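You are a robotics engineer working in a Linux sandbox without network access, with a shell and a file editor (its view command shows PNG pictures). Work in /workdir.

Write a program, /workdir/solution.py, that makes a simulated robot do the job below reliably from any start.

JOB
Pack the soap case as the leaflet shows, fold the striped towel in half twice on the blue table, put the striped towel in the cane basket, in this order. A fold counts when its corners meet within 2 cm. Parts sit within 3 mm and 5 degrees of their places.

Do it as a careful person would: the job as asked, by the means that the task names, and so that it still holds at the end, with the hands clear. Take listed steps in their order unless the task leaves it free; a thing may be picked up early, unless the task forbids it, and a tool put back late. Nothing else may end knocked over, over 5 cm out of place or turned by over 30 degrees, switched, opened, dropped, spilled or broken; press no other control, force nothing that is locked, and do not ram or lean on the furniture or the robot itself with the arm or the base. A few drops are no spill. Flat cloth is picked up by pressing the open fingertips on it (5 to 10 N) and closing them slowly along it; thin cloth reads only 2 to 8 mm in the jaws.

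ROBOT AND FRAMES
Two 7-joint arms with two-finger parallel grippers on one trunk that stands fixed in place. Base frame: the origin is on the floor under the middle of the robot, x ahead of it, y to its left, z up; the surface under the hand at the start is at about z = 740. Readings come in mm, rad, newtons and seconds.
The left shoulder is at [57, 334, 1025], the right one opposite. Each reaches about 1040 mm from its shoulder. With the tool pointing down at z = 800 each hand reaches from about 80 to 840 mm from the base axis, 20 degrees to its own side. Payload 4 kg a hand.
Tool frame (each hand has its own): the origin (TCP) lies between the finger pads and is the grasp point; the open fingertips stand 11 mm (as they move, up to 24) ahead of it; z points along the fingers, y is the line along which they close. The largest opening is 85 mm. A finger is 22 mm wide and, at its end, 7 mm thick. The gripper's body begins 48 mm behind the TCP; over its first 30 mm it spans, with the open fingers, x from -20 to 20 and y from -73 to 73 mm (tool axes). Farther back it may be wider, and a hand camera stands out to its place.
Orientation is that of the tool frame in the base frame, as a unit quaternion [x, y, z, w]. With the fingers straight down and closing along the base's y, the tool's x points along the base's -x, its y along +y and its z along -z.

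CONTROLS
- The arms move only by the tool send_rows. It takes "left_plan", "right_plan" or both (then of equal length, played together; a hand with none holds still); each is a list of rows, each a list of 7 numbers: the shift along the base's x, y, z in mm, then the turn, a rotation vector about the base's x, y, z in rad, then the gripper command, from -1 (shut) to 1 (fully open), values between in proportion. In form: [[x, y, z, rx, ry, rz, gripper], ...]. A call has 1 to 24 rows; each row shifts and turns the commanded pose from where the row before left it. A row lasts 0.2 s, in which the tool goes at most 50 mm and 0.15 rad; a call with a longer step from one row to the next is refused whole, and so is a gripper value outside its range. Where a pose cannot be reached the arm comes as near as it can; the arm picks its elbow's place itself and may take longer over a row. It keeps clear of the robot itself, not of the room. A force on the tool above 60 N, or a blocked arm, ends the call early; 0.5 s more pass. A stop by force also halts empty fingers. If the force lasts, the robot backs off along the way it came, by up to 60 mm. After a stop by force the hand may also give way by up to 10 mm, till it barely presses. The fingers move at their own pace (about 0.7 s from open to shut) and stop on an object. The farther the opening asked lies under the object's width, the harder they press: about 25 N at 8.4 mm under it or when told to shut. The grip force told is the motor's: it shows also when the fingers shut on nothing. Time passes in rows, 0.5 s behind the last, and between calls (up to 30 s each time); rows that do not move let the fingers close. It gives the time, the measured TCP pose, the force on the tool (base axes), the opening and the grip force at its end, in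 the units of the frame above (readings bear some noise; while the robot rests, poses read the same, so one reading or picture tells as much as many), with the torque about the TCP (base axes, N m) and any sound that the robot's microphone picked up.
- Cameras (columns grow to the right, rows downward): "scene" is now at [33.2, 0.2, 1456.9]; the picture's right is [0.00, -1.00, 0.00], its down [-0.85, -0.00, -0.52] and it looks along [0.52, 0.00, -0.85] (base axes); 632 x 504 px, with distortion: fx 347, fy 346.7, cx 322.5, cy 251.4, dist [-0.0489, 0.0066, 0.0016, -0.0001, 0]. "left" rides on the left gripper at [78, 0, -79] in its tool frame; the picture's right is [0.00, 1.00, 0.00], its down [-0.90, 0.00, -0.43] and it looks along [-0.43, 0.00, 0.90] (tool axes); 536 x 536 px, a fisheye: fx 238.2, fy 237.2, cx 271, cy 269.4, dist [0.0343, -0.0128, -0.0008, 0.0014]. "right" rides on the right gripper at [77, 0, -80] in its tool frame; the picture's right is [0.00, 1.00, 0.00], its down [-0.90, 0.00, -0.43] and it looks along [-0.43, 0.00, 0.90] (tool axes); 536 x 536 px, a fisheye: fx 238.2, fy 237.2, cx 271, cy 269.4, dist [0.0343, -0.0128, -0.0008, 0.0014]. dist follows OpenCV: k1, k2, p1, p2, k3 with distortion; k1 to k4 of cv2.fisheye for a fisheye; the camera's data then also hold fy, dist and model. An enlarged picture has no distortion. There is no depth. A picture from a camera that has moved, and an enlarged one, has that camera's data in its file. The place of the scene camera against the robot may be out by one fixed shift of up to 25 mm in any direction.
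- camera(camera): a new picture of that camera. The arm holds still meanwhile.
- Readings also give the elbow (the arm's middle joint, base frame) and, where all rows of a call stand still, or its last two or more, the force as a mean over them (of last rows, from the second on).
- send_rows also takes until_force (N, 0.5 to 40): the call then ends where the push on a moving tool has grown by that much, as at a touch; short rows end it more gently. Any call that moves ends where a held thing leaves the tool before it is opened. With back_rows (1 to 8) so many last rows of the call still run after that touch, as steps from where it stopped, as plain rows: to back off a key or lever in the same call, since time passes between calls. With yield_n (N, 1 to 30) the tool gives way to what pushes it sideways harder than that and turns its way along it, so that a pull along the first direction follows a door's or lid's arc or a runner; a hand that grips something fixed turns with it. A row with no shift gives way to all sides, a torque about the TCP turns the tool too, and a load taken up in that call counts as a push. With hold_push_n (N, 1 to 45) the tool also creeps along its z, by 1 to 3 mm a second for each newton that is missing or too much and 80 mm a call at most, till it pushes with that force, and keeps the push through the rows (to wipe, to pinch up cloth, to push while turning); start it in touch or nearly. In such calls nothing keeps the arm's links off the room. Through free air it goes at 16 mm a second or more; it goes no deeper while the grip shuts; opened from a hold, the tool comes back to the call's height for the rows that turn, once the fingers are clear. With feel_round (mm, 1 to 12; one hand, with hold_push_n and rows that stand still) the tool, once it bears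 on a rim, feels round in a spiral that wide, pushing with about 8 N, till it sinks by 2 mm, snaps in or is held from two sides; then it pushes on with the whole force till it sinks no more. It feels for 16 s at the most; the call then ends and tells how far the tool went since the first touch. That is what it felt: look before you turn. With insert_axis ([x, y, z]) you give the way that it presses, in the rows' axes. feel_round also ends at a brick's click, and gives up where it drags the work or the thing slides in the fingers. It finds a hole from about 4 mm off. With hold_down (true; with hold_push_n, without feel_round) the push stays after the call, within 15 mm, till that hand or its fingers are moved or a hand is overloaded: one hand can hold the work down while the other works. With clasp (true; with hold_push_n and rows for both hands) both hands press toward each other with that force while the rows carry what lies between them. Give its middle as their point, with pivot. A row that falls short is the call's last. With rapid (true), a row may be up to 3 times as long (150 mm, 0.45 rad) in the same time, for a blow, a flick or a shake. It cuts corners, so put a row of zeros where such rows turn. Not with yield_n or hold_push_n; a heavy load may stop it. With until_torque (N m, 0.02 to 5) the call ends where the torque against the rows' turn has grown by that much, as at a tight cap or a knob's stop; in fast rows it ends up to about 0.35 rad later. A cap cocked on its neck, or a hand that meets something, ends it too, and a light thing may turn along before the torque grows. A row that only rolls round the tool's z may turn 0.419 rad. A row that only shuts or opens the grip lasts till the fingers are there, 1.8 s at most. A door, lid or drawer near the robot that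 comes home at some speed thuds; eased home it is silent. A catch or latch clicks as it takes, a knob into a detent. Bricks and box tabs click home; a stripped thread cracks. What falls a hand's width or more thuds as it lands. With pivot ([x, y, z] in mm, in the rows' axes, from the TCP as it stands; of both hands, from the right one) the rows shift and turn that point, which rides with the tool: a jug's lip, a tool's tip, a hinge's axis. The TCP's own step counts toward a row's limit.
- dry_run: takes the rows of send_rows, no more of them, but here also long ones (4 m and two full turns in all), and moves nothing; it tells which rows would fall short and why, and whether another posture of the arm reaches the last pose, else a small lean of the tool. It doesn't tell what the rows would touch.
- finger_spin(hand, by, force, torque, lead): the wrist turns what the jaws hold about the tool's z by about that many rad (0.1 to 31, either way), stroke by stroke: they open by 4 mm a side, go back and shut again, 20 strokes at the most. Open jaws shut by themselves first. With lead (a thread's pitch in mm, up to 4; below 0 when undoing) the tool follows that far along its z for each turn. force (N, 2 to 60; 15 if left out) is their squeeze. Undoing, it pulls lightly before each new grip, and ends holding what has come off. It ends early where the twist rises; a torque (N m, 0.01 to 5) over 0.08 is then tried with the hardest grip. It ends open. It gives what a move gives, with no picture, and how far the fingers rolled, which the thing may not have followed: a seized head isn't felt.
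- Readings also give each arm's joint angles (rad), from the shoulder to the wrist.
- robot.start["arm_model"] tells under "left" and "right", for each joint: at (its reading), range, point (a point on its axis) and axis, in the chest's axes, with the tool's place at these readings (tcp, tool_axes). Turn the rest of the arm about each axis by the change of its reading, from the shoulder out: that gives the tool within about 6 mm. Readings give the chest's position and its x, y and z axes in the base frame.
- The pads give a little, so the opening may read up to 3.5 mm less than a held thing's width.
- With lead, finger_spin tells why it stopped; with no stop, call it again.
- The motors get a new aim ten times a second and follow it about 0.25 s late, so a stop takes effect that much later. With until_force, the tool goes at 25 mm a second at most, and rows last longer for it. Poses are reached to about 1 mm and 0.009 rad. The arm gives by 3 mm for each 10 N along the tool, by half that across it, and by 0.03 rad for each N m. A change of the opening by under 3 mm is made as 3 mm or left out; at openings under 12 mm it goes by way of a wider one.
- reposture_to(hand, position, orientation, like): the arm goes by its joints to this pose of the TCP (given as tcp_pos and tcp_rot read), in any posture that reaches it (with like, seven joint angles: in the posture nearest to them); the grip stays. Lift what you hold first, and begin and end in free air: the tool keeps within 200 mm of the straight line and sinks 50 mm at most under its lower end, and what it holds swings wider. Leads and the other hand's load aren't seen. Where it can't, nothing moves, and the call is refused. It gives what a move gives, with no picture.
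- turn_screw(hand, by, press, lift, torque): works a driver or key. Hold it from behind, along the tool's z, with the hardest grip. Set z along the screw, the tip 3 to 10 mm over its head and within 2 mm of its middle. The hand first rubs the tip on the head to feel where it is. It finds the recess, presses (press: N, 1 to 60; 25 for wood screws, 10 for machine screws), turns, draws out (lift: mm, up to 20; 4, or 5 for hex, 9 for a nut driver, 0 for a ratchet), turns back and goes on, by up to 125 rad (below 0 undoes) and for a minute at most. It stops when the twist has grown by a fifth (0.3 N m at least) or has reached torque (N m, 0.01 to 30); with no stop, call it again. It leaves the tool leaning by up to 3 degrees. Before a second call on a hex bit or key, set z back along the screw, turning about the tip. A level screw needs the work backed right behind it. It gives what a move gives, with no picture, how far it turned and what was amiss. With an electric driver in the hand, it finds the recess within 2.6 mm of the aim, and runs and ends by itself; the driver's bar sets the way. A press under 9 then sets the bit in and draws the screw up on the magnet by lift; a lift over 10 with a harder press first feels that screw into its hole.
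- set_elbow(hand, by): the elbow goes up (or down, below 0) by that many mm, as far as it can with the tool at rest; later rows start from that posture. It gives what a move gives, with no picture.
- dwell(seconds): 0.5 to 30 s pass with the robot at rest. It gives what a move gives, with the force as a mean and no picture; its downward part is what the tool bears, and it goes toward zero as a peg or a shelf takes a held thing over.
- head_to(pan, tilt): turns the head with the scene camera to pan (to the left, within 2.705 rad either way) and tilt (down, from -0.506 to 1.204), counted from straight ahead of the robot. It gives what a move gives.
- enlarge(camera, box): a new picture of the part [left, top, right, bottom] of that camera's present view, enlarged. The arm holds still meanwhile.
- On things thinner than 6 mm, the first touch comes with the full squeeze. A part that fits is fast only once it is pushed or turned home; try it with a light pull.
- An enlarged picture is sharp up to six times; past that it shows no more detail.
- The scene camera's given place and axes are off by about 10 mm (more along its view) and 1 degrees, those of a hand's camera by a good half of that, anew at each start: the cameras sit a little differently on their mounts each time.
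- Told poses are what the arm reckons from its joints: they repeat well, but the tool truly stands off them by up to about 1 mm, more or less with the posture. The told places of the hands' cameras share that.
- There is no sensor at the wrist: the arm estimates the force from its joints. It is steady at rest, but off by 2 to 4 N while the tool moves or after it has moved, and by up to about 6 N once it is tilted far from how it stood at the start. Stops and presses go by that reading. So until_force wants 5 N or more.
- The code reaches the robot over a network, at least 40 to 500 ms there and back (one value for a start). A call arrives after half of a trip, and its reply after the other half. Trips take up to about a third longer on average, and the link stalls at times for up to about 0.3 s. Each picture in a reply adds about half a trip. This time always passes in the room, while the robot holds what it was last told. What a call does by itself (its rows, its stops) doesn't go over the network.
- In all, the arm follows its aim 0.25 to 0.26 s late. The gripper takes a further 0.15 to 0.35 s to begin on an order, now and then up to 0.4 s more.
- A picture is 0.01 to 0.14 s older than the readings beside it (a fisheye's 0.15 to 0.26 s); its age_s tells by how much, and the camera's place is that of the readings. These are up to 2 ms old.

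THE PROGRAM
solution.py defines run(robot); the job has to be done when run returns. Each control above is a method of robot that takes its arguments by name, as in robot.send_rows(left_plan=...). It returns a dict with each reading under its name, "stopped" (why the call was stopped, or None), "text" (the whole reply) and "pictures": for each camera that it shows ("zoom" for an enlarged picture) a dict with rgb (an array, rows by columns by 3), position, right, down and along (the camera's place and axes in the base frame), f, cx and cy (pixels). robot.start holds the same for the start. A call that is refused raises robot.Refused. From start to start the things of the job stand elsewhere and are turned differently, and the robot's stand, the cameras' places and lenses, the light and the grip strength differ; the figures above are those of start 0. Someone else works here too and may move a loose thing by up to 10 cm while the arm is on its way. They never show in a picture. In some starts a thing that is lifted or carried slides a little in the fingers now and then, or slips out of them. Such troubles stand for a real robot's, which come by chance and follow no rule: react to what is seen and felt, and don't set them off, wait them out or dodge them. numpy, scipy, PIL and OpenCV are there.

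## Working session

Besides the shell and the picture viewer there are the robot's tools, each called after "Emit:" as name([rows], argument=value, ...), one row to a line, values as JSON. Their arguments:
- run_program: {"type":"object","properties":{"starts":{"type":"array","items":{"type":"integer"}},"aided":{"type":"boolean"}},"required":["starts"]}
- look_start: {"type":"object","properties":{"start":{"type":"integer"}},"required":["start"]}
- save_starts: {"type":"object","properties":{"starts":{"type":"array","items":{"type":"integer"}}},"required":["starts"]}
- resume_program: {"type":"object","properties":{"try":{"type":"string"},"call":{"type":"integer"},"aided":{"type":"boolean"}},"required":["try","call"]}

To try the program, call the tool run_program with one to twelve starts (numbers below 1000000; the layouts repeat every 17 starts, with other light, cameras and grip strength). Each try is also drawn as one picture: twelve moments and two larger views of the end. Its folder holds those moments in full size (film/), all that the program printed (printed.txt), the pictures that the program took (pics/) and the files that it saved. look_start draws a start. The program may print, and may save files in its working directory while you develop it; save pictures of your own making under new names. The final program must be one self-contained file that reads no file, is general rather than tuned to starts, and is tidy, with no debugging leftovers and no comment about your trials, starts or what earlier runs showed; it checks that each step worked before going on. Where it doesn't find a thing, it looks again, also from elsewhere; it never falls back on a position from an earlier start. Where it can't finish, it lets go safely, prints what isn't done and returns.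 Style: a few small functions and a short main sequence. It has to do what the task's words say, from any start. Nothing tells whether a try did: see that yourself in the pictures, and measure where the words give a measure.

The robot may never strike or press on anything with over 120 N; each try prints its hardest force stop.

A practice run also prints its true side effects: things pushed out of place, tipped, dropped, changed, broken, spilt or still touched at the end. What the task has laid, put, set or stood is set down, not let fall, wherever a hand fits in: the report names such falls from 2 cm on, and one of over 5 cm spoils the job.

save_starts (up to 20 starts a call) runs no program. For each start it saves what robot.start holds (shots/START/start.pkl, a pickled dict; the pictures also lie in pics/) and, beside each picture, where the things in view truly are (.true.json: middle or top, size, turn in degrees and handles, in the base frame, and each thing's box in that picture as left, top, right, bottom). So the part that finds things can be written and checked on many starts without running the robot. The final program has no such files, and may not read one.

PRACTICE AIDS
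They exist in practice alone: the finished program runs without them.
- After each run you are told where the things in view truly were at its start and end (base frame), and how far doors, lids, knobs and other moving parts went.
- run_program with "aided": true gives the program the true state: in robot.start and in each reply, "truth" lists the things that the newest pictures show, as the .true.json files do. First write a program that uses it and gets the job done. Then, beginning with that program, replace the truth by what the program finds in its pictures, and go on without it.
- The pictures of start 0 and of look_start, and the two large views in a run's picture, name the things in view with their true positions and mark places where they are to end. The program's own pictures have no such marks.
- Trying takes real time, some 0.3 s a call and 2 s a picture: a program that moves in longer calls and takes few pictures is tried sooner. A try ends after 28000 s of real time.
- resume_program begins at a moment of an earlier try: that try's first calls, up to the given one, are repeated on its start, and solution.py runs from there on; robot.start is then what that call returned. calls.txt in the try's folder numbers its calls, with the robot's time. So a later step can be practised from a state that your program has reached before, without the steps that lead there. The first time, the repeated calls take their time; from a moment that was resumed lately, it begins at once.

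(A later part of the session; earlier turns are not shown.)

```bash
cd /workdir; ls; wc -l src/*.py; cat dev/final.sh; cat dev/build.sh; cat src/a_head.py; cat src/z_main.py
```

```text
dev
my
pics
runs
shots
solution.py
src
start0
   84 src/a_head.py
  294 src/b_vision.py
  149 src/c_motion.py
  329 src/d_case.py
   92 src/e_cloth.py
  236 src/f_towel.py
   27 src/z_main.py
 1211 total
#!/bin/bash
cd /workdir; cat src/[a-z]_*.py | grep -v '# dev$' | python3 -c "
import re,sys
print(re.sub(r'\n{4,}','\n\n\n',sys.stdin.read()).strip())" > solution.py; python3 -c "exec(open('solution.py').read())"; python3 -m pyflakes solution.py 2>&1 | head; wc solution.py
#!/bin/bash
# dev build: sources + dev tools + given files (the last one defines main/run)
cd /workdir; cat src/[a-z]_*.py dev/devtools.py dev/tw2.py $@ > solution.py; python3 -c "exec(open('solution.py').read())"
"""Pack the soap case, fold the striped towel twice and put it in the cane basket.

Lengths are mm and angles rad, in the robot's base frame. A pose is a 4x4 matrix.
"""
import re
from collections import namedtuple
from itertools import product

import cv2
import numpy as np
from scipy.optimize import least_squares
from scipy.spatial.transform import Rotation

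TABLE = 740.0
X, Y, Z = np.eye(3)


class Trouble(Exception):
    """A step did not work."""


# ---------------------------------------------------------------- geometry

def turn(vector):
    return Rotation.from_rotvec(vector).as_matrix()


def pose(position=(0, 0, 0), rotation=np.eye(3)):
    matrix = np.eye(4)
    matrix[:3, :3], matrix[:3, 3] = rotation, position
    return matrix


def at(point, height=0.0):
    """The point that lies this high over the table, above the given one."""
    return np.array([point[0], point[1], TABLE + height])


def standing(point, yaw, height=0.0):
    return pose(at(point, height), turn(Z * yaw))


def apply(frame, points):
    return np.asarray(points, float) @ frame[:3, :3].T + frame[:3, 3]


def nudge(frame, step):
    """Shift and turn a frame by six numbers given in its own axes."""
    return frame @ pose(step[:3], turn(step[3:]))


def heading(vector):
    return np.arctan2(vector[1], vector[0])


def flat(vector):
    return np.array([vector[0], vector[1], 0.0]) / np.hypot(vector[0], vector[1])


def wrap(angle, period=2 * np.pi):
    return (angle + period / 2) % period - period / 2


def apart(a, b):
    """Horizontal distance of two poses."""
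    return np.linalg.norm(a[:2, 3] - b[:2, 3])


def outline(length, width, height, radius=0.0):
    """Points round a level rectangle whose corners are rounded off."""
    points = []
    for quarter, (a, b) in enumerate(((1, 1), (-1, 1), (-1, -1), (1, -1))):
        for angle in (quarter + np.linspace(0, 1, 9 if radius else 1)) * np.pi / 2:
            points.append((a * (length / 2 - radius) + radius * np.cos(angle),
                           b * (width / 2 - radius) + radius * np.sin(angle), height))
    return points


def solid(length, width, radius, *levels):
    """A convex body from its outline at several (height, inset) levels."""
    return [point for height, inset in levels
            for point in outline(length - 2 * inset, width - 2 * inset, height, max(radius - inset, 0))]


# ---------------------------------------------------------------- the job

def withdraw(rig):
    """Set down whatever is still held and take both hands away from the work."""
    for step in (set_down, lambda r: park(r, LEFT), lambda r: park(r, RIGHT)):
        try:
            step(rig)
        except (Trouble, rig.robot.Refused) as trouble:
            print(f'While withdrawing: {trouble}.')


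def run(robot):
    rig = Rig(robot)
    left_to_do = ['pack the soap case', 'fold the towel twice', 'put the towel in the basket']
    try:
        rig.ready(RIGHT, (420, -380, 1040))
        rig.ready(LEFT, (520, 340, 1040))
        pack_case(rig)
        left_to_do.pop(0)
        place = fold_towel(rig)
        left_to_do.pop(0)
        stow_towel(rig, place)
        print('The job is done.')
    except (Trouble, robot.Refused) as trouble:
        print(f'Stopped: {trouble}. Not done: {", ".join(left_to_do)}.')
        log('STOPPED', trouble)  # dev
    withdraw(rig)
```

```bash
cd /workdir; cat src/f_towel.py
```

```text
# ---------------------------------------------------------------- the towel

TOWEL_POINTS = ((560, -50), (480, 120), (520, -200), (680, 50))
BASKET_POINTS = ((600, -430), (500, -520), (700, -300), (520, -250))
SLANT = -.24  # of the towel after its first fold; the far forearm then passes the near wrist
COVER = 2.2  # how far the left fingers reach onto the lower hem for the second fold
CORNER_GRIP = (80, 12, 24)  # opening, and distances from the towel's open end and from its hem, for carrying it


def park(rig, hand):
    rig.rise(hand, 150)
    rig.go(hand, pose((460, 360 * SIDE[hand], 1020), down(SIDE[hand] * 2.2)), settle=0)


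def view_of(rig, hand, point, height):
    rig.rise(hand, 150)
    rig.go(hand, camera_over(point, height, SIDE[hand] * (np.pi if hand == LEFT else np.pi / 2)), settle=2)
    return rig.look(hand)


def table_edge(rig):
    """How far ahead of the robot the table begins."""
    for x in (470, 380, 600):
        view = view_of(rig, LEFT, (x, 0), 330)
        points = grid(standing((x, 0), 0), 200, 150, 2)
        shown = cv2.blur(view.share(view.sample(points))['table'], (5, 5)) > .5
        first = shown.argmax(0)
        if np.mean((first > 0) & (abs(first - np.median(first)) < 6)) > .5:
            return points[int(np.median(first)), 0, 0]
    raise Trouble("the table's edge is not to be seen")


def find_cloth(rig, shape, expected):
    """Measure the towel, which should have this shape. Gives it and the picture it came from."""
    park(rig, RIGHT)
    for point in (expected, *TOWEL_POINTS):
        for _ in range(3):
            view = view_of(rig, LEFT, at(point) + X * 25, 320 if shape is TOWEL else 260)
            frame = spot(view, shape, at(point), 220)
            if frame is None:
                break
            cloth, point = fit_cloth(view, shape, frame), frame[:3, 3]
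            seen(rig, shape, frame, cloth)  # dev
            if cloth and np.linalg.norm(view.frame[:2, 3] - point[:2] - (25, 0)) < 40:
                return cloth, view
    raise Trouble(f'the {shape.name} is not to be seen')


def checked(rig, shape, expected):
    """The towel and its picture, if it has the outline that its folds should give it."""
    cloth, view = find_cloth(rig, shape, expected)
    if np.any(abs(cloth.size - (shape.length, shape.width)) > 22):
        raise Trouble(f'the {shape.name} measures {cloth.size[0]:.0f} by {cloth.size[1]:.0f} mm')
    return cloth, view


def edge_middle(view, cloth, axis, side):
    """Where the cloth ends in the middle of one of its sides."""
    way = side * cloth.frame[:3, axis]
    point = cloth.frame[:3, 3] + way * cloth.size[axis] / 2 + Z * 2
    edge = cloth_edge(view, point, way)
    return point if edge is None else edge


def first_fold(rig, cloth, view, edge):
    """Lift the towel by the middles of its short sides, so that it hangs doubled, and lay it down near the edge."""
    yaw = heading(cloth.frame[:, 0])
    points = {hand: edge_middle(view, cloth, 1, SIDE[hand]) - cloth.frame[:3, 1] * 10 * SIDE[hand] for hand in HANDS}
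    grips = {hand: fingertips(points[hand], 0, down(yaw + SIDE[hand] * np.pi / 2)) for hand in HANDS}
    pinch(rig, cloth, grips, 50)
    start, way = crease(sum(points.values()) / 2, yaw), turn(Z * SLANT) @ X
    hem = at((edge + 78, np.clip(start[1, 3] + 18, -140, 25)))
    rig.move({hand: [raised(rig.tool(hand), 30)] for hand in HANDS}, step=15, settle=0)
    carry(rig, grips, start, [raised(start, 137), crease(hem - way * 55, SLANT, 137, .25)], settle=3)
    check_held(rig, grips)
    carry(rig, grips, start, [crease(hem + way * far, SLANT, height, tilt) for far, height, tilt
                              in ((-55, 132, .25), (-30, 118, .25), (0, 100, .25), (120, 9, .12))])
    hands_off(rig, grips, start, hem + way * 120, SLANT, .12)
    return hem + way * 70


def second_grips(view, cloth):
    """Where the hands take the middle stripe: the right one on the crease, the left one on the lower layer's hem,
    which lies bare there by a few mm."""
    across, along = cloth.frame[:3, 0], cloth.frame[:3, 1]
    hem, fold = edge_middle(view, cloth, 0, -1), edge_middle(view, cloth, 0, 1)
    stripes = stripe_near(view, hem + across * 5, along), stripe_near(view, fold - across * 8, along)
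    if any(stripe is None for stripe in stripes):
        raise Trouble("the towel's middle stripe does not show")
    hems = [cloth_edge(view, stripes[0] + along * 27 * side, -across, 15) for side in (1, -1)]
    if any(point is None for point in hems):
        raise Trouble("the towel's hem does not show")
    tips = hems[0] + across * (COVER + 3), hems[1] + across * COVER
    points = {LEFT: sum(tips) / 2 - across * 11, RIGHT: stripes[1] - along * 2.5}
    rotations = {LEFT: lean(across, -.02) @ down(heading(tips[0] - tips[1]) + np.pi / 2),
                 RIGHT: lean(-across, .25) @ down(heading(across) - np.pi)}
    return points, {hand: fingertips(points[hand], 0, rotations[hand]) for hand in HANDS}


def draw_over_edge(rig, grips, start, goal):
    """Lower the hanging towel in front of the table and draw it onto the top, which evens out its ends.

    Meanwhile the left fingers trail and the right ones stay a little higher, so that the layers do not fan out."""
    paths = {LEFT: [], RIGHT: []}
    for far, height, tilt, trail in ((-75, 205, 0, .32), (-75, 130, 0, .32), (135, 100, .15, .17), (190, 11, .15, 0)):
        carried = crease(goal + X * far, 0, height, tilt) @ np.linalg.inv(start)
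        tips = apply(carried @ grips[LEFT], Z * 24)
        paths[LEFT].append(pose(tips, lean(-X, trail)) @ pose(-tips) @ carried @ grips[LEFT])
        paths[RIGHT].append(raised(carried @ grips[RIGHT], 14 * (trail > 0)))
    rig.move(paths, step=20, settle=3)
    hands_off(rig, grips, start, goal + X * 190, 0, .15)


def second_fold(rig, cloth, view, edge):
    """Lift the folded towel by its middle, turn it by a quarter and lay it down doubled."""
    across, along = cloth.frame[:3, 0], cloth.frame[:3, 1]
    points, grips = second_grips(view, cloth)
    beside = {hand: at(points[hand] + Y * 130 * SIDE[hand], 140) for hand in HANDS}
    rig.move({hand: [pose(beside[hand], down(2.4 * SIDE[hand])), pose(beside[hand], grips[hand][:3, :3])] for hand in HANDS},
             settle=0)
    pinch(rig, cloth, grips, 48, creep=along * .3)
    grips = {LEFT: pose(along * 6.6) @ grips[LEFT], RIGHT: pose(along * 6.6 + across * 4) @ grips[RIGHT]}
    start = crease(sum(points.values()) / 2 + along * 6.6, heading(along))
    origin, goal = start[:3, 3], at((edge + 48, max(cloth.frame[1, 3], .8 * (edge - 427))))
    rig.move({hand: [raised(rig.tool(hand), 30)] for hand in HANDS}, step=15, settle=0)
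    carry(rig, grips, start, [crease(origin + (goal - origin) * share, heading(along) * (1 - share), 205 * up) for share, up
                              in ((0, .3), (.05, .55), (.15, .8), (.3, 1), (.5, 1), (.75, 1), (1, 1))], settle=3)
    check_held(rig, grips)
    draw_over_edge(rig, grips, start, goal)
    return goal + X * 105


def with_towel(rig, shape, expected, step):
    """Measure the towel and do a step with it; start again as long as the towel keeps its shape."""
    for _ in range(4):
        cloth, view = checked(rig, shape, expected)
        try:
            return step(cloth, view)
        except Trouble as trouble:
            print(f'Trying again: {trouble}.')
            log('TROUBLE', trouble)  # dev
            set_down(rig)
            expected = cloth.frame[:3, 3]
    raise Trouble(f'the {shape.name} could not be picked up')


def fold_towel(rig):
    """Fold the towel twice. Gives the place where it then lies."""
    edge = table_edge(rig)
    place = with_towel(rig, TOWEL, TOWEL_POINTS[0], lambda cloth, view: first_fold(rig, cloth, view, edge))
    rel(rig, 'fold1', SLANT)  # dev
    place = with_towel(rig, STRIP, place, lambda cloth, view: second_fold(rig, cloth, view, edge))
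    rel(rig, 'fold2')  # dev
    return checked(rig, PACKET, place)[0].frame[:3, 3]


# ---------------------------------------------------------------- the basket

def find_basket(rig, expected):
    """The basket's pose and the picture it came from."""
    for point in (expected, *BASKET_POINTS):
        for _ in range(3):
            view = view_of(rig, RIGHT, point, 300)
            frame = spot(view, BASKET, at(point), 220)
            if frame is None:
                break
            point = frame[:3, 3]
            seen(rig, BASKET, frame, None)  # dev
            if apart(frame, view.frame) < 80:
                return frame, view
    raise Trouble('the basket is not to be seen')


def firmly(rig):
    """The hardest push that the open fingers bear without folding back."""
    return np.clip(.58 * rig.strength, 12, 17)


def take_packet(rig, cloth):
    """Pinch all four layers by the corners, the near finger keeping them in place, and lift them till the towel hangs."""
    opening, inset, side = CORNER_GRIP
    along, yaw = cloth.frame[:3, 0], heading(cloth.frame[:, 0])
    point = apply(cloth.frame, (inset + opening / 2 - cloth.size[0] / 2, cloth.size[1] / 2 - side - 12, 0))
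    pinch(rig, cloth, {RIGHT: fingertips(point, 4, down(yaw - np.pi / 2))}, opening, firmly(rig), -along)
    rig.look(RIGHT)  # dev
    grips = {RIGHT: rig.tool(RIGHT)}
    start = crease(apply(grips[RIGHT], Z * 24), yaw)
    carry(rig, grips, start, [crease(start[:3, 3] + along * far, yaw, height)
                              for far, height in ((0, 20), (15, 60), (37, 92), (74, 143), (74, 183))])
    rel(rig, 'hang3')  # dev
    check_held(rig, grips)
    return np.linalg.inv(start) @ grips[RIGHT]


def lay_in_basket(rig, held, basket):
    """Lower the hanging towel into the basket's far end, draw it out flat and open the jaws without moving its corners."""
    def over(x, y, height):
        return in_reach(RIGHT, crease(apply(basket, (x, y, 0)), heading(basket[:, 0]), height) @ held)

    for _ in range(3):
        rig.move({RIGHT: [over(70, 15, 205)]}, step=25, settle=3)
        seen_at = spot(rig.look(RIGHT), BASKET, basket[:3, 3], 130)
        spot.score < .9 and log('   basket again', round(spot.score, 2), None if seen_at is None else (seen_at - basket)[:2, 3].round())  # dev
        if seen_at is None or apart(seen_at, basket) < 20:
            break
        basket = seen_at
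    check_held(rig, [RIGHT])
    rig.move({RIGHT: [over(*step) for step in ((70, 15, 138), (50, 17, 113), (20, 22, 88), (-77, 42, 35), (-67, 42, 14))]}, step=20)
    unpinch(rig, [RIGHT], 74, 13, -basket[:3, 0])
    rig.rise(RIGHT)
    rel(rig, 'END', heading(basket[:, 0]))  # dev
    return basket[:3, 3]


def towel_inside(view, basket):
    """Whether the basket holds the folded towel, with no part of it over the rim."""
    points = grid(np.eye(4), BASKET.length / 2 + 20, BASKET.width / 2 + 20, 2)
    share = view.share(view.sample(apply(raised(basket, 8), points)))
    cloth = cv2.erode(np.uint8(cv2.blur(share['cloth'] - share['cane'], (7, 7)) > .2), np.ones((9, 9)), borderValue=0) > 0
    inside = np.all(abs(points[..., :2]) < (BASKET.length / 2, BASKET.width / 2), -1)
    log('   inside', round(np.sum(cloth & inside) * 4 / (PACKET.length * PACKET.width), 2), np.sum(cloth & ~inside))  # dev
    return np.sum(cloth & inside) * 4 > .4 * PACKET.length * PACKET.width and np.sum(cloth & ~inside) < 40


def stow_towel(rig, place):
    """Put the folded towel, which lies at this place, in the basket."""
    def carry_over(cloth, view):
        park(rig, LEFT)
        return lay_in_basket(rig, take_packet(rig, cloth), basket)

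    basket, _ = find_basket(rig, BASKET_POINTS[0])
    basket, view = find_basket(rig, with_towel(rig, PACKET, place, carry_over))
    if not towel_inside(view, basket):
        raise Trouble('the towel does not lie wholly in the basket')
```

```bash
cd /workdir; cat src/c_motion.py; cat dev/m7.py dev/v.py
```

```text
# ---------------------------------------------------------------- moving

LEFT, RIGHT = HANDS = ('left', 'right')
SIDE = {LEFT: 1, RIGHT: -1}
CAMERA = np.array([78.0, 0, -79])
EASY_JOINTS = [-.36, .37, -.6, 1.62, .22, 1.21, 1.29]
CLEAR = 75  # nothing that lies on the table reaches this high


def down(yaw):
    """Fingers straight down. At yaw 0 the hand's camera is on the robot's side of the hand."""
    return turn(Z * yaw) @ np.diag([-1.0, 1, -1])


def lean(direction, angle):
    """The turn that makes downward fingers point a little along a horizontal direction."""
    return turn(np.cross(direction, Z) * angle)


def tips_ahead(opening):
    return np.sqrt(57.15 ** 2 - (opening / 2 - 4.9) ** 2) - 32


def hand_yaw(hand, frame):
    """The yaw as in down(), counted through the range that this wrist can roll."""
    return SIDE[hand] * ((SIDE[hand] * heading(-frame[:3, 0]) + .3) % (2 * np.pi) - .3)


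def raised(frame, height):
    return pose(Z * height) @ frame


def in_reach(hand, frame):
    """The same place, with the fingers leaning outward as far as the arm needs to get there."""
    shoulder, point = np.array([57, 334 * SIDE[hand], 1025]), frame[:3, 3]
    for angle in np.arange(0, .8, .01):
        rotation = lean(flat(point - shoulder), angle) @ frame[:3, :3]
        if np.linalg.norm(point - 310 * rotation[:, 2] - shoulder) < 719:
            break
    return pose(point, rotation)


class Rig:
    """The robot with its latest readings."""

    def __init__(self, robot):
        self.robot, self.state = robot, robot.start
        self.asked = {hand: 85.0 for hand in HANDS}
        self.mount = {name: np.zeros(6) for name in (LEFT, RIGHT, 'scene')}
        self.table = {}
        self.strength = 0.0

    def tool(self, hand):
        return pose(self.state[hand + '_tcp_pos'], Rotation.from_quat(self.state[hand + '_tcp_rot']).as_matrix())

    def opening(self, hand):
        return self.state[hand + '_opening']

    def look(self, camera=LEFT):
        picture = self.robot.camera(camera=camera)['pictures'][camera]
        view = View(picture, self.mount[camera], self.table.get(camera))
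        self.table[camera] = view.table
        keep(self, camera, picture)  # dev
        return view

    def closer(self, view, points):
        """An enlarged picture of these points of the left hand's present view."""
        pixels = view.project(points)
        middle, half = (pixels.min(0) + pixels.max(0)) / 2, np.ptp(pixels, axis=0).max() / 2 + 8
        box = np.clip(np.r_[middle - half, middle + half], 0, len(view.rgb) - 1)
        picture = self.robot.enlarge(camera=LEFT, box=[int(x) for x in box])['pictures']['zoom']
        keep(self, 'zoom', picture)  # dev
        return View(picture, self.mount[LEFT], view.table)

    def row(self, hand, shift=(0, 0, 0), spin=(0, 0, 0)):
        return [float(x) for x in (*shift, *spin, np.clip(self.asked[hand] / 42.5 - 1, -1, 1))]

    def play(self, plans, **options):
        """Send the rows of one or both hands. Gives the reason if they were stopped."""
        for first in range(0, len(next(iter(plans.values()))), 24):
            rows = {hand + '_plan': plan[first:first + 24] for hand, plan in plans.items()}
            self.state = self.robot.send_rows(**rows, **options)
            self.strength = max(self.strength, *(self.state[hand + '_grip_force'] for hand in HANDS))
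            if self.state['stopped']:
                'changed by as much' in self.state['stopped'] or log('    stop', self.state['stopped'][:70])  # dev
                return self.state['stopped']
        return None

    def plan(self, paths, step, settle):
        """Rows that take each hand through its list of poses, all hands in time with each other."""
        plans = {hand: [] for hand in paths}
        now = {hand: self.tool(hand) for hand in paths}
        for goals in zip(*paths.values()):
            legs = {}
            for hand, goal in zip(paths, goals):
                roll = hand_yaw(hand, goal) - hand_yaw(hand, now[hand])
                tilt = Rotation.from_matrix(goal[:3, :3] @ (turn(Z * roll) @ now[hand][:3, :3]).T).as_rotvec()
                legs[hand] = goal[:3, 3] - now[hand][:3, 3], roll, tilt
                now[hand] = goal
            count = int(max(1 + max(np.linalg.norm(shift) / step, np.hypot(roll, np.linalg.norm(tilt)) / .14)
                            for shift, roll, tilt in legs.values()))
            for hand, (shift, roll, tilt) in legs.items():
                turns = [turn(turn(Z * roll * (s - 1)) @ tilt * s) @ turn(Z * roll * s) for s in np.linspace(0, 1, count + 1)]
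                plans[hand] += [self.row(hand, shift / count, Rotation.from_matrix(b @ a.T).as_rotvec())
                                for a, b in zip(turns, turns[1:])]
        return {hand: rows + [self.row(hand)] * settle for hand, rows in plans.items()}

    def move(self, paths, step=45, settle=1):
        """Follow the paths through free air and make sure that the hands arrive."""
        for _ in range(2):
            stop = self.play(self.plan(paths, step, settle))
            paths = {hand: path[-1:] for hand, path in paths.items()}
            if stop and 'left the tool' not in stop:
                break
            if not stop and all(np.linalg.norm((self.tool(hand) - goal)[:3, 3]) < 15 for hand, (goal,) in paths.items()):
                return
            stop or why(self, paths)  # dev
        raise Trouble(f'the {" or the ".join(paths)} hand did not get to its place')

    def go(self, hand, *path, **options):
        self.move({hand: [in_reach(hand, frame) for frame in path]}, **options)

    def feel(self, hand, goal, step=5, force=7):
        """Go slowly toward a pose till something is touched. Gives the height that was still missing."""
        self.play(self.plan({hand: [goal]}, step, 0), until_force=force)
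        return self.tool(hand)[2, 3] - goal[2, 3]

    def jaws(self, opening, *hands, rows=3):
        self.asked.update({hand: opening for hand in hands})
        self.play({hand: [self.row(hand)] * rows for hand in hands})

    def rise(self, hand, height=CLEAR + 30, step=30):
        """Go straight up till the tool point is this high above the table."""
        tool = self.tool(hand)
        if tool[2, 3] < TABLE + height - 1:
            self.go(hand, raised(tool, TABLE + height - tool[2, 3]), step=step, settle=0)

    def ready(self, hand, point):
        """Bring an arm, by its joints, into the posture that leaves its wrist the widest roll."""
        self.state = self.robot.reposture_to(
            hand=hand, position=list(point), like=EASY_JOINTS,
            orientation=Rotation.from_matrix(down(SIDE[hand] * np.pi / 2)).as_quat().tolist())


def camera_over(point, height, yaw):
    """The tool pose that puts the hand's camera this high above a point of the table."""
    return pose(at(point, height) - down(yaw) @ CAMERA, down(yaw))


def state(rig, tag):
    c = np.array(truth(rig)['own_corners'], float); nl, nr, fr, fl = c
    log('  %s L(z%d,y%d) R(z%d,y%d) F(z%d,y%d) o%.1f %.1f' % (tag, nl[2]-fl[2], nl[1]-fl[1], nr[2]-fr[2], nr[1]-fr[1], fr[2]-fl[2], fr[1]-fl[1], rig.opening(LEFT), rig.opening(RIGHT))); rig.look(LEFT)
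def yawed(g, a):
    tips = apply(g, Z*24); return pose(tips, turn(Z*a)) @ pose(-tips) @ g
PROFILES = {'old': ((0, 62), (.05, 113), (.15, 164), (.3, 205), (.5, 205), (.75, 205), (1, 205)),
            'early': ((.15, 50), (.35, 80), (.6, 115), (.85, 155), (1, 205)),
            'low': ((.25, 35), (.5, 45), (.75, 80), (1, 130), (1, 205)),
            'mid': ((0, 62), (.1, 100), (.4, 125), (.7, 150), (1, 175), (1, 205))}
def second_fold(rig, cloth, view, edge):
    across, along = cloth.frame[:3, 0], cloth.frame[:3, 1]
    points, grips = second_grips(view, cloth)
    for h, d in ((LEFT, T['delta']), (RIGHT, T['ot']+2.5)): points[h] = points[h]+along*d; grips[h] = pose(along*d)@grips[h]
    beside = {hand: at(points[hand] + Y * 130 * SIDE[hand], 140) for hand in HANDS}
    rig.move({hand: [pose(beside[hand], down(2.4 * SIDE[hand])), pose(beside[hand], grips[hand][:3, :3])] for hand in HANDS}, settle=0)
    pinch(rig, cloth, grips, T.get('o', 48)); rig.look(LEFT)
    grips = {LEFT: grips[LEFT], RIGHT: pose(across * T.get('taut', 4)) @ grips[RIGHT]}
    start = crease(sum(points.values()) / 2, heading(along))
    origin, goal = start[:3, 3], at((edge + 48, max(cloth.frame[1, 3], .8 * (edge - 427))))
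    rig.move({hand: [raised(rig.tool(hand), 30)] for hand in HANDS}, step=15, settle=0)
    G = {LEFT: grips[LEFT], RIGHT: yawed(grips[RIGHT], T['yaw'])}
    carry(rig, G, start, [crease(origin+(goal-origin)*s, heading(along)*(1-s), h) for s, h in PROFILES[T['profile']]], settle=1)
    carry(rig, grips, start, [crease(goal, 0, 205)], settle=3)
    state(rig, 'hang'); check_held(rig, grips)
    draw_over_edge(rig, grips, start, goal)
    return goal + X * 105
def main(robot):
    global COVER
    rig = Rig(robot); V = START//17 % 12; COVER = 4
    T.update(variant(V)); log(*T.values())
    rig.ready(RIGHT, (420, -380, 1040)); rig.ready(LEFT, (520, 340, 1040))
    calibrate(rig, {}); stow_towel(rig, fold_towel(rig))
def run(robot): dev_run(robot, main)
def variant(V): return dict(delta=[-2.5, 2.5][V % 2], ot=[-2.5, 2][V//2 % 2], profile=['early', 'low', 'mid'][V//4], yaw=0)
```

```bash
cd /workdir; cat src/d_case.py
```

```text
# ---------------------------------------------------------------- the soap case

SURVEY_POINTS = ((580, 300), (560, 450), (500, 150), (680, 330))


def above(frame):
    return camera_over(frame[:3, 3], 210, np.pi / 2)


def measure(view, part, around, reach):
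    """The pose of a part that stands within reach of a point, or None."""
    frame = spot(view, part, around, reach)
    if frame is None:
        return None
    frame, met = trace(view, part, frame)
    if part is STRAINER and strainer_holes(view, frame):
        return (fit_holes(view, frame, (0, 1, 5)) or [frame])[0]
    return frame if met > .5 else None


def strainer_holes(view, frame):
    return fit_holes(view, trace(view, STRAINER, frame, range(6), (5, 3, 1.5))[0])


def survey(rig, known, needed):
    """Look over the parts from high up, from one place after another till the needed one shows."""
    rig.rise(LEFT)
    for point in SURVEY_POINTS:
        rig.go(LEFT, camera_over(point, 390, np.pi / 2), settle=2)
        view = rig.look()
        seen = {part.name: spot(view, part, at(view.frame[:3, 3]), 300) for part in (CASE, *(part for part, _ in LEAFLET))}
        known.update({name: frame for name, frame in seen.items() if frame is not None})
        if seen[needed.name] is not None:
            return
    raise Trouble(f'the {needed.name} is not to be seen')


def locate(rig, known, part, vantage):
    """Measure a part from the tool pose that vantage gives for it, following it if it is no longer where it was."""
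    for _ in range(6):
        if part.name not in known:
            survey(rig, known, part)
        before = known.pop(part.name)
        rig.go(LEFT, vantage(before), settle=2)
        view = rig.look()
        frame = measure(view, part, before[:3, 3], 30)
        if frame is None:
            frame = measure(view, part, before[:3, 3], 130)
        if frame is not None:
            known[part.name] = frame
            if apart(frame, before) < 20 and abs(wrap(heading(frame[:, 0]) - heading(before[:, 0]), np.pi)) < .25:
                return frame, view
    raise Trouble(f'the {part.name} could not be measured')


def calibrate(rig, known):
    """Find how the left camera sits on its hand by looking at the strainer's holes from three sides."""
    for _ in range(4):
        sightings = []
        for yaw, shift, height in ((1.6, (40, -30, 0), 200), (4.4, (0, 0, 0), 175), (3.0, (-10, 50, 0), 220)):
            frame, view = locate(rig, known, STRAINER, lambda f: camera_over(f[:3, 3] + shift, height, yaw))
            holes = strainer_holes(view, frame)
            sightings += [(view, *holes)] if holes else []
        if len(sightings) == 3:
            mount, error = fit_mount(sightings)
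            error > .2 and log('mount', error)  # dev
            if error < .45:
                rig.mount[LEFT] = mount
                known.clear()
                return
    raise Trouble("the hand's camera could not be calibrated")


def room_for_fingers(known, part, yaw):
    """The least gap between the open fingers round a part and the other parts."""
    centre = known[part.name][:3, 3]
    tips = [centre + turn(Z * yaw) @ (x, side * (part.span / 2 + 14), 0) for x in (-11, 11) for side in (1, -1)]
    gaps = [25]
    for other in (CASE, *(p for p, _ in LEAFLET)):
        if other is not part and other.name in known:
            local = abs(apply(np.linalg.inv(known[other.name]), tips))
            gaps.append(np.maximum(local[:, 0] - other.length / 2, local[:, 1] - other.width / 2).min())
    return min(gaps)


def grasp_pose(known, part, frame):
    """Where the tool takes a part. Far out it leans, which keeps the camera off the leaflet."""
    if part.length == part.width:
        yaws = np.arange(.4, 3, .2)
    else:
        across = heading(frame[:, 0]) + np.pi / 2 * (part is STRAINER)
        yaws = [yaw for yaw in across % np.pi + np.array([0, np.pi]) if .2 < yaw < 5.6]
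    far = frame[0, 3] > 680
    liked = np.pi if part is STRAINER else 1.0 if far else 1.8
    yaw = min(yaws, key=lambda a: abs(a - liked) - room_for_fingers({**known, part.name: frame}, part, a) / 5)
    pitch = .25 * (far and np.cos(yaw) < -.6 and part is not LID)
    rotation = in_reach(LEFT, pose(at(frame[:3, 3], 45), lean(down(yaw)[:, 0], pitch) @ down(yaw)))[:3, :3]
    tips = frame[:3, 3] + Z * (part.tips + 11 * abs(rotation[2, 0]))
    return pose(tips - rotation[:, 2] * tips_ahead(part.span), rotation)


def holds(rig, part):
    return max(part.span - 5, .7) < rig.opening(LEFT) < part.span + 3


def squared(held, part):
    """The pose in the hand once the jaws have centred the part and squared it to their pads."""
    up = held[:3, 2] * (1, 0, 1) / np.hypot(held[0, 2], held[2, 2])
    axes = (Y, np.cross(up, Y), up) if part is STRAINER else (np.cross(-Y, up), -Y, up)
    return pose(held[:3, 3] * (1, 0, 1), np.array(axes).T)


def grip(rig, part, frame, grasp):
    """Come down round a part and shut the jaws. Gives its pose in the tool's frame."""
    rig.asked[LEFT] = min(85, max(part.span + 13, 30))
    rig.go(LEFT, raised(grasp, 44 - part.tips), step=25, settle=0)
    if rig.feel(LEFT, grasp) > 3:
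        raise Trouble(f'the fingers met something on the way to the {part.name}')
    rig.jaws(0, LEFT, rows=4)
    log('   grip', rig.opening(LEFT), rig.state['left_grip_force'], (rig.tool(LEFT) - grasp)[:3, 3].round(1))  # dev
    if not holds(rig, part):
        raise Trouble(f'the {part.name} is not in the jaws')
    return squared(np.linalg.inv(rig.tool(LEFT)) @ frame, part)


def let_go(rig):
    rig.jaws(np.clip(rig.opening(LEFT) + 8, 20, 85), LEFT)
    rig.rise(LEFT, CLEAR + 45)


def seen_in_hand(rig, view, part, held):
    """The part's pose in the hand as the picture shows it, for it may have slid."""
    def shown(points):
        return points[:, 0] > 25 if part is LID else (abs(points[:, 0]) > 11) | (points[:, 2] < part.tips - 10)

    tool = rig.tool(LEFT)
    if not holds(rig, part):
        raise Trouble(f'the {part.name} has slipped out')
    if part is STRAINER:
        holes = fit_holes(view, tool @ held)
        seen, met = (holes[0], 1) if holes else (None, 0)
    else:
        seen, met = trace(view, part, tool @ held, (0,), shown=shown, on_table=False)
    inhand(rig, part, tool @ held, tool @ held if seen is None else seen, met)  # dev
    if met < .3:
        raise Trouble(f'the {part.name} lies askew in the jaws')
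    return np.linalg.inv(tool) @ seen


def case_axes(frame):
    """The case's frame with x toward the robot's right, as on the leaflet."""
    return frame if frame[1, 0] < 0 else frame @ pose(rotation=turn(Z * np.pi))


def by_holes(view, case):
    """The case's pose made finer by the holes of the strainer in it, if enough of them show."""
    holes = fit_holes(view, raised(case, 4), (0, 1, 5))
    return raised(holes[0], -4) if holes and apart(holes[0], case) < 2 else case


def find_case(rig, known, vantage, filled):
    """The case's pose and the picture it came from."""
    before = known.get(CASE.name)  # dev
    case, view = locate(rig, known, CASE, vantage)
    if filled:
        case = by_holes(view, case)
    else:
        case = trace(rig.closer(view, apply(case, CASE.hull)), CASE, case, searches=(1.5, 1))[0]
    known[CASE.name] = case_axes(case)
    note(rig, 'case', CASE, case, before)  # dev
    return known[CASE.name], view


def tool_for(place, held):
    """The tool pose that puts a held part in its place; of the two ways round, the one that suits the wrist."""
    ways = [place @ pose(rotation=turn(Z * half)) @ np.linalg.inv(held) for half in (0, np.pi)]
    return min(ways, key=lambda tool: abs(hand_yaw(LEFT, tool) - 2.4))


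def aim(rig, known, part, held):
    """Bring the held part near the case and look at both. Gives the case's pose and the pose in the hand."""
    def vantage(case):
        rotation = tool_for(case, held)[:3, :3]
        shift, height = (5, 180) if part is LID else (-15, 210)
        return pose(at(case[:3, 3] + flat(rotation[:, 0]) * shift, height) - rotation @ CAMERA, rotation)

    if part is not LID:
        case, view = find_case(rig, known, vantage, part is not STRAINER)
        return case, seen_in_hand(rig, view, part, held)
    case = known[CASE.name]
    rig.go(LEFT, vantage(case), settle=2)
    view, side = rig.look(), rig.tool(LEFT)[:3, 0] @ case[:3, 0]
    seen, met = trace(view, CASE, case, shown=lambda points: points[:, 0] * side > 30)
    log('   case under lid', (seen - case)[:2, 3].round(1), round(met, 2))  # dev
    if met < .6 or apart(seen, case) > 2:
        raise Trouble('the soap case has moved')
    return case, seen_in_hand(rig, view, part, held)


def insert(rig, part, place, held):
    """Lower the held part into its place, trying a little to each side if it meets the rim."""
    goal, depth = tool_for(place, held), TABLE + RIM - place[2, 3]
    rig.go(LEFT, raised(goal, depth + CLEAR - RIM), raised(goal, depth + 18), step=30, settle=0)
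    for shift in ((0, 0), (1, 0), (-1, 0), (0, 1), (0, -1), (1, 1), (-1, -1), (1, -1), (-1, 1)):
        target = pose(place[:3, :2] @ shift * .8) @ goal
        rig.go(LEFT, raised(target, depth + 4), step=10, settle=0)
        missing = rig.feel(LEFT, raised(target, -1), step=3) - 1
        log('   down', shift, 'missing %.1f' % missing, (rig.tool(LEFT) - target)[:2, 3].round(1), rig.state['left_contact_force'], sound(rig))  # dev
        if not holds(rig, part):
            return
        if missing < depth / 2:
            rig.feel(LEFT, raised(target, -8), step=1.5, force=12 if part is LID else 6)
            log('   press %.1f' % (rig.tool(LEFT) - target)[2, 3], sound(rig))  # dev
            return
    raise Trouble(f'the {part.name} does not go in')


def put_back(rig, part, grasp):
    """Set what the hand may still hold down where it was taken."""
    if holds(rig, part):
        rig.rise(LEFT, grasp[2, 3] - TABLE + CLEAR)
        rig.go(LEFT, raised(grasp, CLEAR), raised(grasp, 20), step=30, settle=0)
        rig.feel(LEFT, raised(grasp, -3))
    let_go(rig)


def carry_in(rig, known, part, where):
    """Take a part from the table and set it in its place in the case."""
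    rig.asked[LEFT] = min(85, max(part.span + 13, 30))
    frame, _ = locate(rig, known, part, lambda f: raised(grasp_pose(known, part, f), CLEAR + 5 - part.tips))
    note(rig, 'pick', part, frame)  # dev
    grasp = grasp_pose(known, part, frame)
    try:
        held = grip(rig, part, frame, grasp)
        rig.go(LEFT, raised(grasp, 12), raised(grasp, CLEAR), step=20, settle=0)
        case, held = aim(rig, known, part, held)
        insert(rig, part, case @ pose(where), held)
    except Trouble:
        put_back(rig, part, grasp)
        raise
    let_go(rig)


def found_in_case(view, part, case, where):
    """The pose of a part that stands at or near its place in the case, or None."""
    place = case @ pose(where)
    if part is STRAINER:
        return (fit_holes(view, place) or [None])[0]
    holes = find_holes(view, raised(case, 4), 1.5)[0]
    log('   holes under', np.sum(np.linalg.norm((holes - where)[:, :2], axis=1) < 16))  # dev
    if np.sum(np.linalg.norm((holes - where)[:, :2], axis=1) < 16) > 5:
        return None
    best = (1.25, None)
    for along in (0, -8, 8):
        frame, met = trace(view, part, place @ pose(X * along), searches=(6, 3, 1.5, 1.5), on_table=False)
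        share = view.share(view.sample(grid(raised(frame, part.top), 9, 9, 2)))
        best = max(best, (met + np.maximum(share[part.colour], share['glare']).mean(), frame), key=lambda pair: pair[0])
    log('   top', round(best[0], 2))  # dev
    return best[1]


def inspect(rig, known, part, where):
    """Look straight down on the part's place. Gives that place and the part's pose, or None if it is not there."""
    for _ in range(3):
        before = known[CASE.name]
        rig.go(LEFT, camera_over(apply(before, where), 190, hand_yaw(LEFT, rig.tool(LEFT))), settle=2)
        view = rig.look()
        if part is LID:
            frame, met = trace(view, LID, before @ pose(where), (0, 1, 2, 5), (5, 3, 1.5))
            return before @ pose(where), frame if met > .6 else None
        case, met = trace(view, CASE, before, searches=(3, 1.5))
        log('   case met', round(met, 2), round(apart(case, before), 1))  # dev
        if met > .55 and apart(case, before) < 2.5:
            known[CASE.name] = case = by_holes(view, case)
            note(rig, 'case', CASE, case, before)  # dev
            return case @ pose(where), found_in_case(view, part, case, where)
        find_case(rig, known, above, part is not STRAINER)
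    raise Trouble('the soap case does not stay in its place')


def misplaced(place, frame):
    """How far a part is from its place, as a share of what is allowed."""
    offset = np.linalg.inv(place) @ frame
    return max(np.linalg.norm(offset[:3, 3]) / 3, np.linalg.norm(Rotation.from_matrix(offset[:3, :3]).as_rotvec()) / .087)


def adjust(rig, part, frame, place):
    """Take a part that stands a little off in the case, with the fingertips above the rim, and set it right."""
    part = part._replace(tips=24) if part.span > 10 and part is not LID else part
    upright = pose(rotation=down(np.pi / 2 * (part is STRAINER))) @ pose(-Z * (part.tips + tips_ahead(part.span)))
    grasp = tool_for(frame, np.linalg.inv(upright))
    rig.asked[LEFT] = min(85, max(part.span + 13, 30))
    rig.go(LEFT, raised(grasp, CLEAR - part.tips), settle=0)
    goal = tool_for(place, grip(rig, part, frame, grasp))
    rig.go(LEFT, raised(grasp, 4), raised(goal, 4), step=4)
    rig.feel(LEFT, raised(goal, -3), step=1.5, force=6)
    let_go(rig)


def pack(rig, known, part, where):
    """Get one part into its place, looking each time how it has come to stand."""
    place = frame = None
    for attempt in range(6):
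        try:
            if frame is None:
                carry_in(rig, known, part, where)
            else:
                adjust(rig, part, frame, place)
        except Trouble as trouble:
            print(f'Trying again: {trouble}.')
            log('TROUBLE', trouble)  # dev
            let_go(rig)
            find_case(rig, known, above, part is not STRAINER)
        place, frame = inspect(rig, known, part, where)
        report(rig, part, place, frame)  # dev
        if frame is not None and misplaced(place, frame) < .5 + .08 * attempt:
            known.pop(part.name, None)
            return
    raise Trouble(f'the {part.name} is not in its place')


def pack_case(rig):
    known = {}
    calibrate(rig, known)
    survey(rig, known, CASE)
    for part, where in LEAFLET:
        pack(rig, known, part, where)
```

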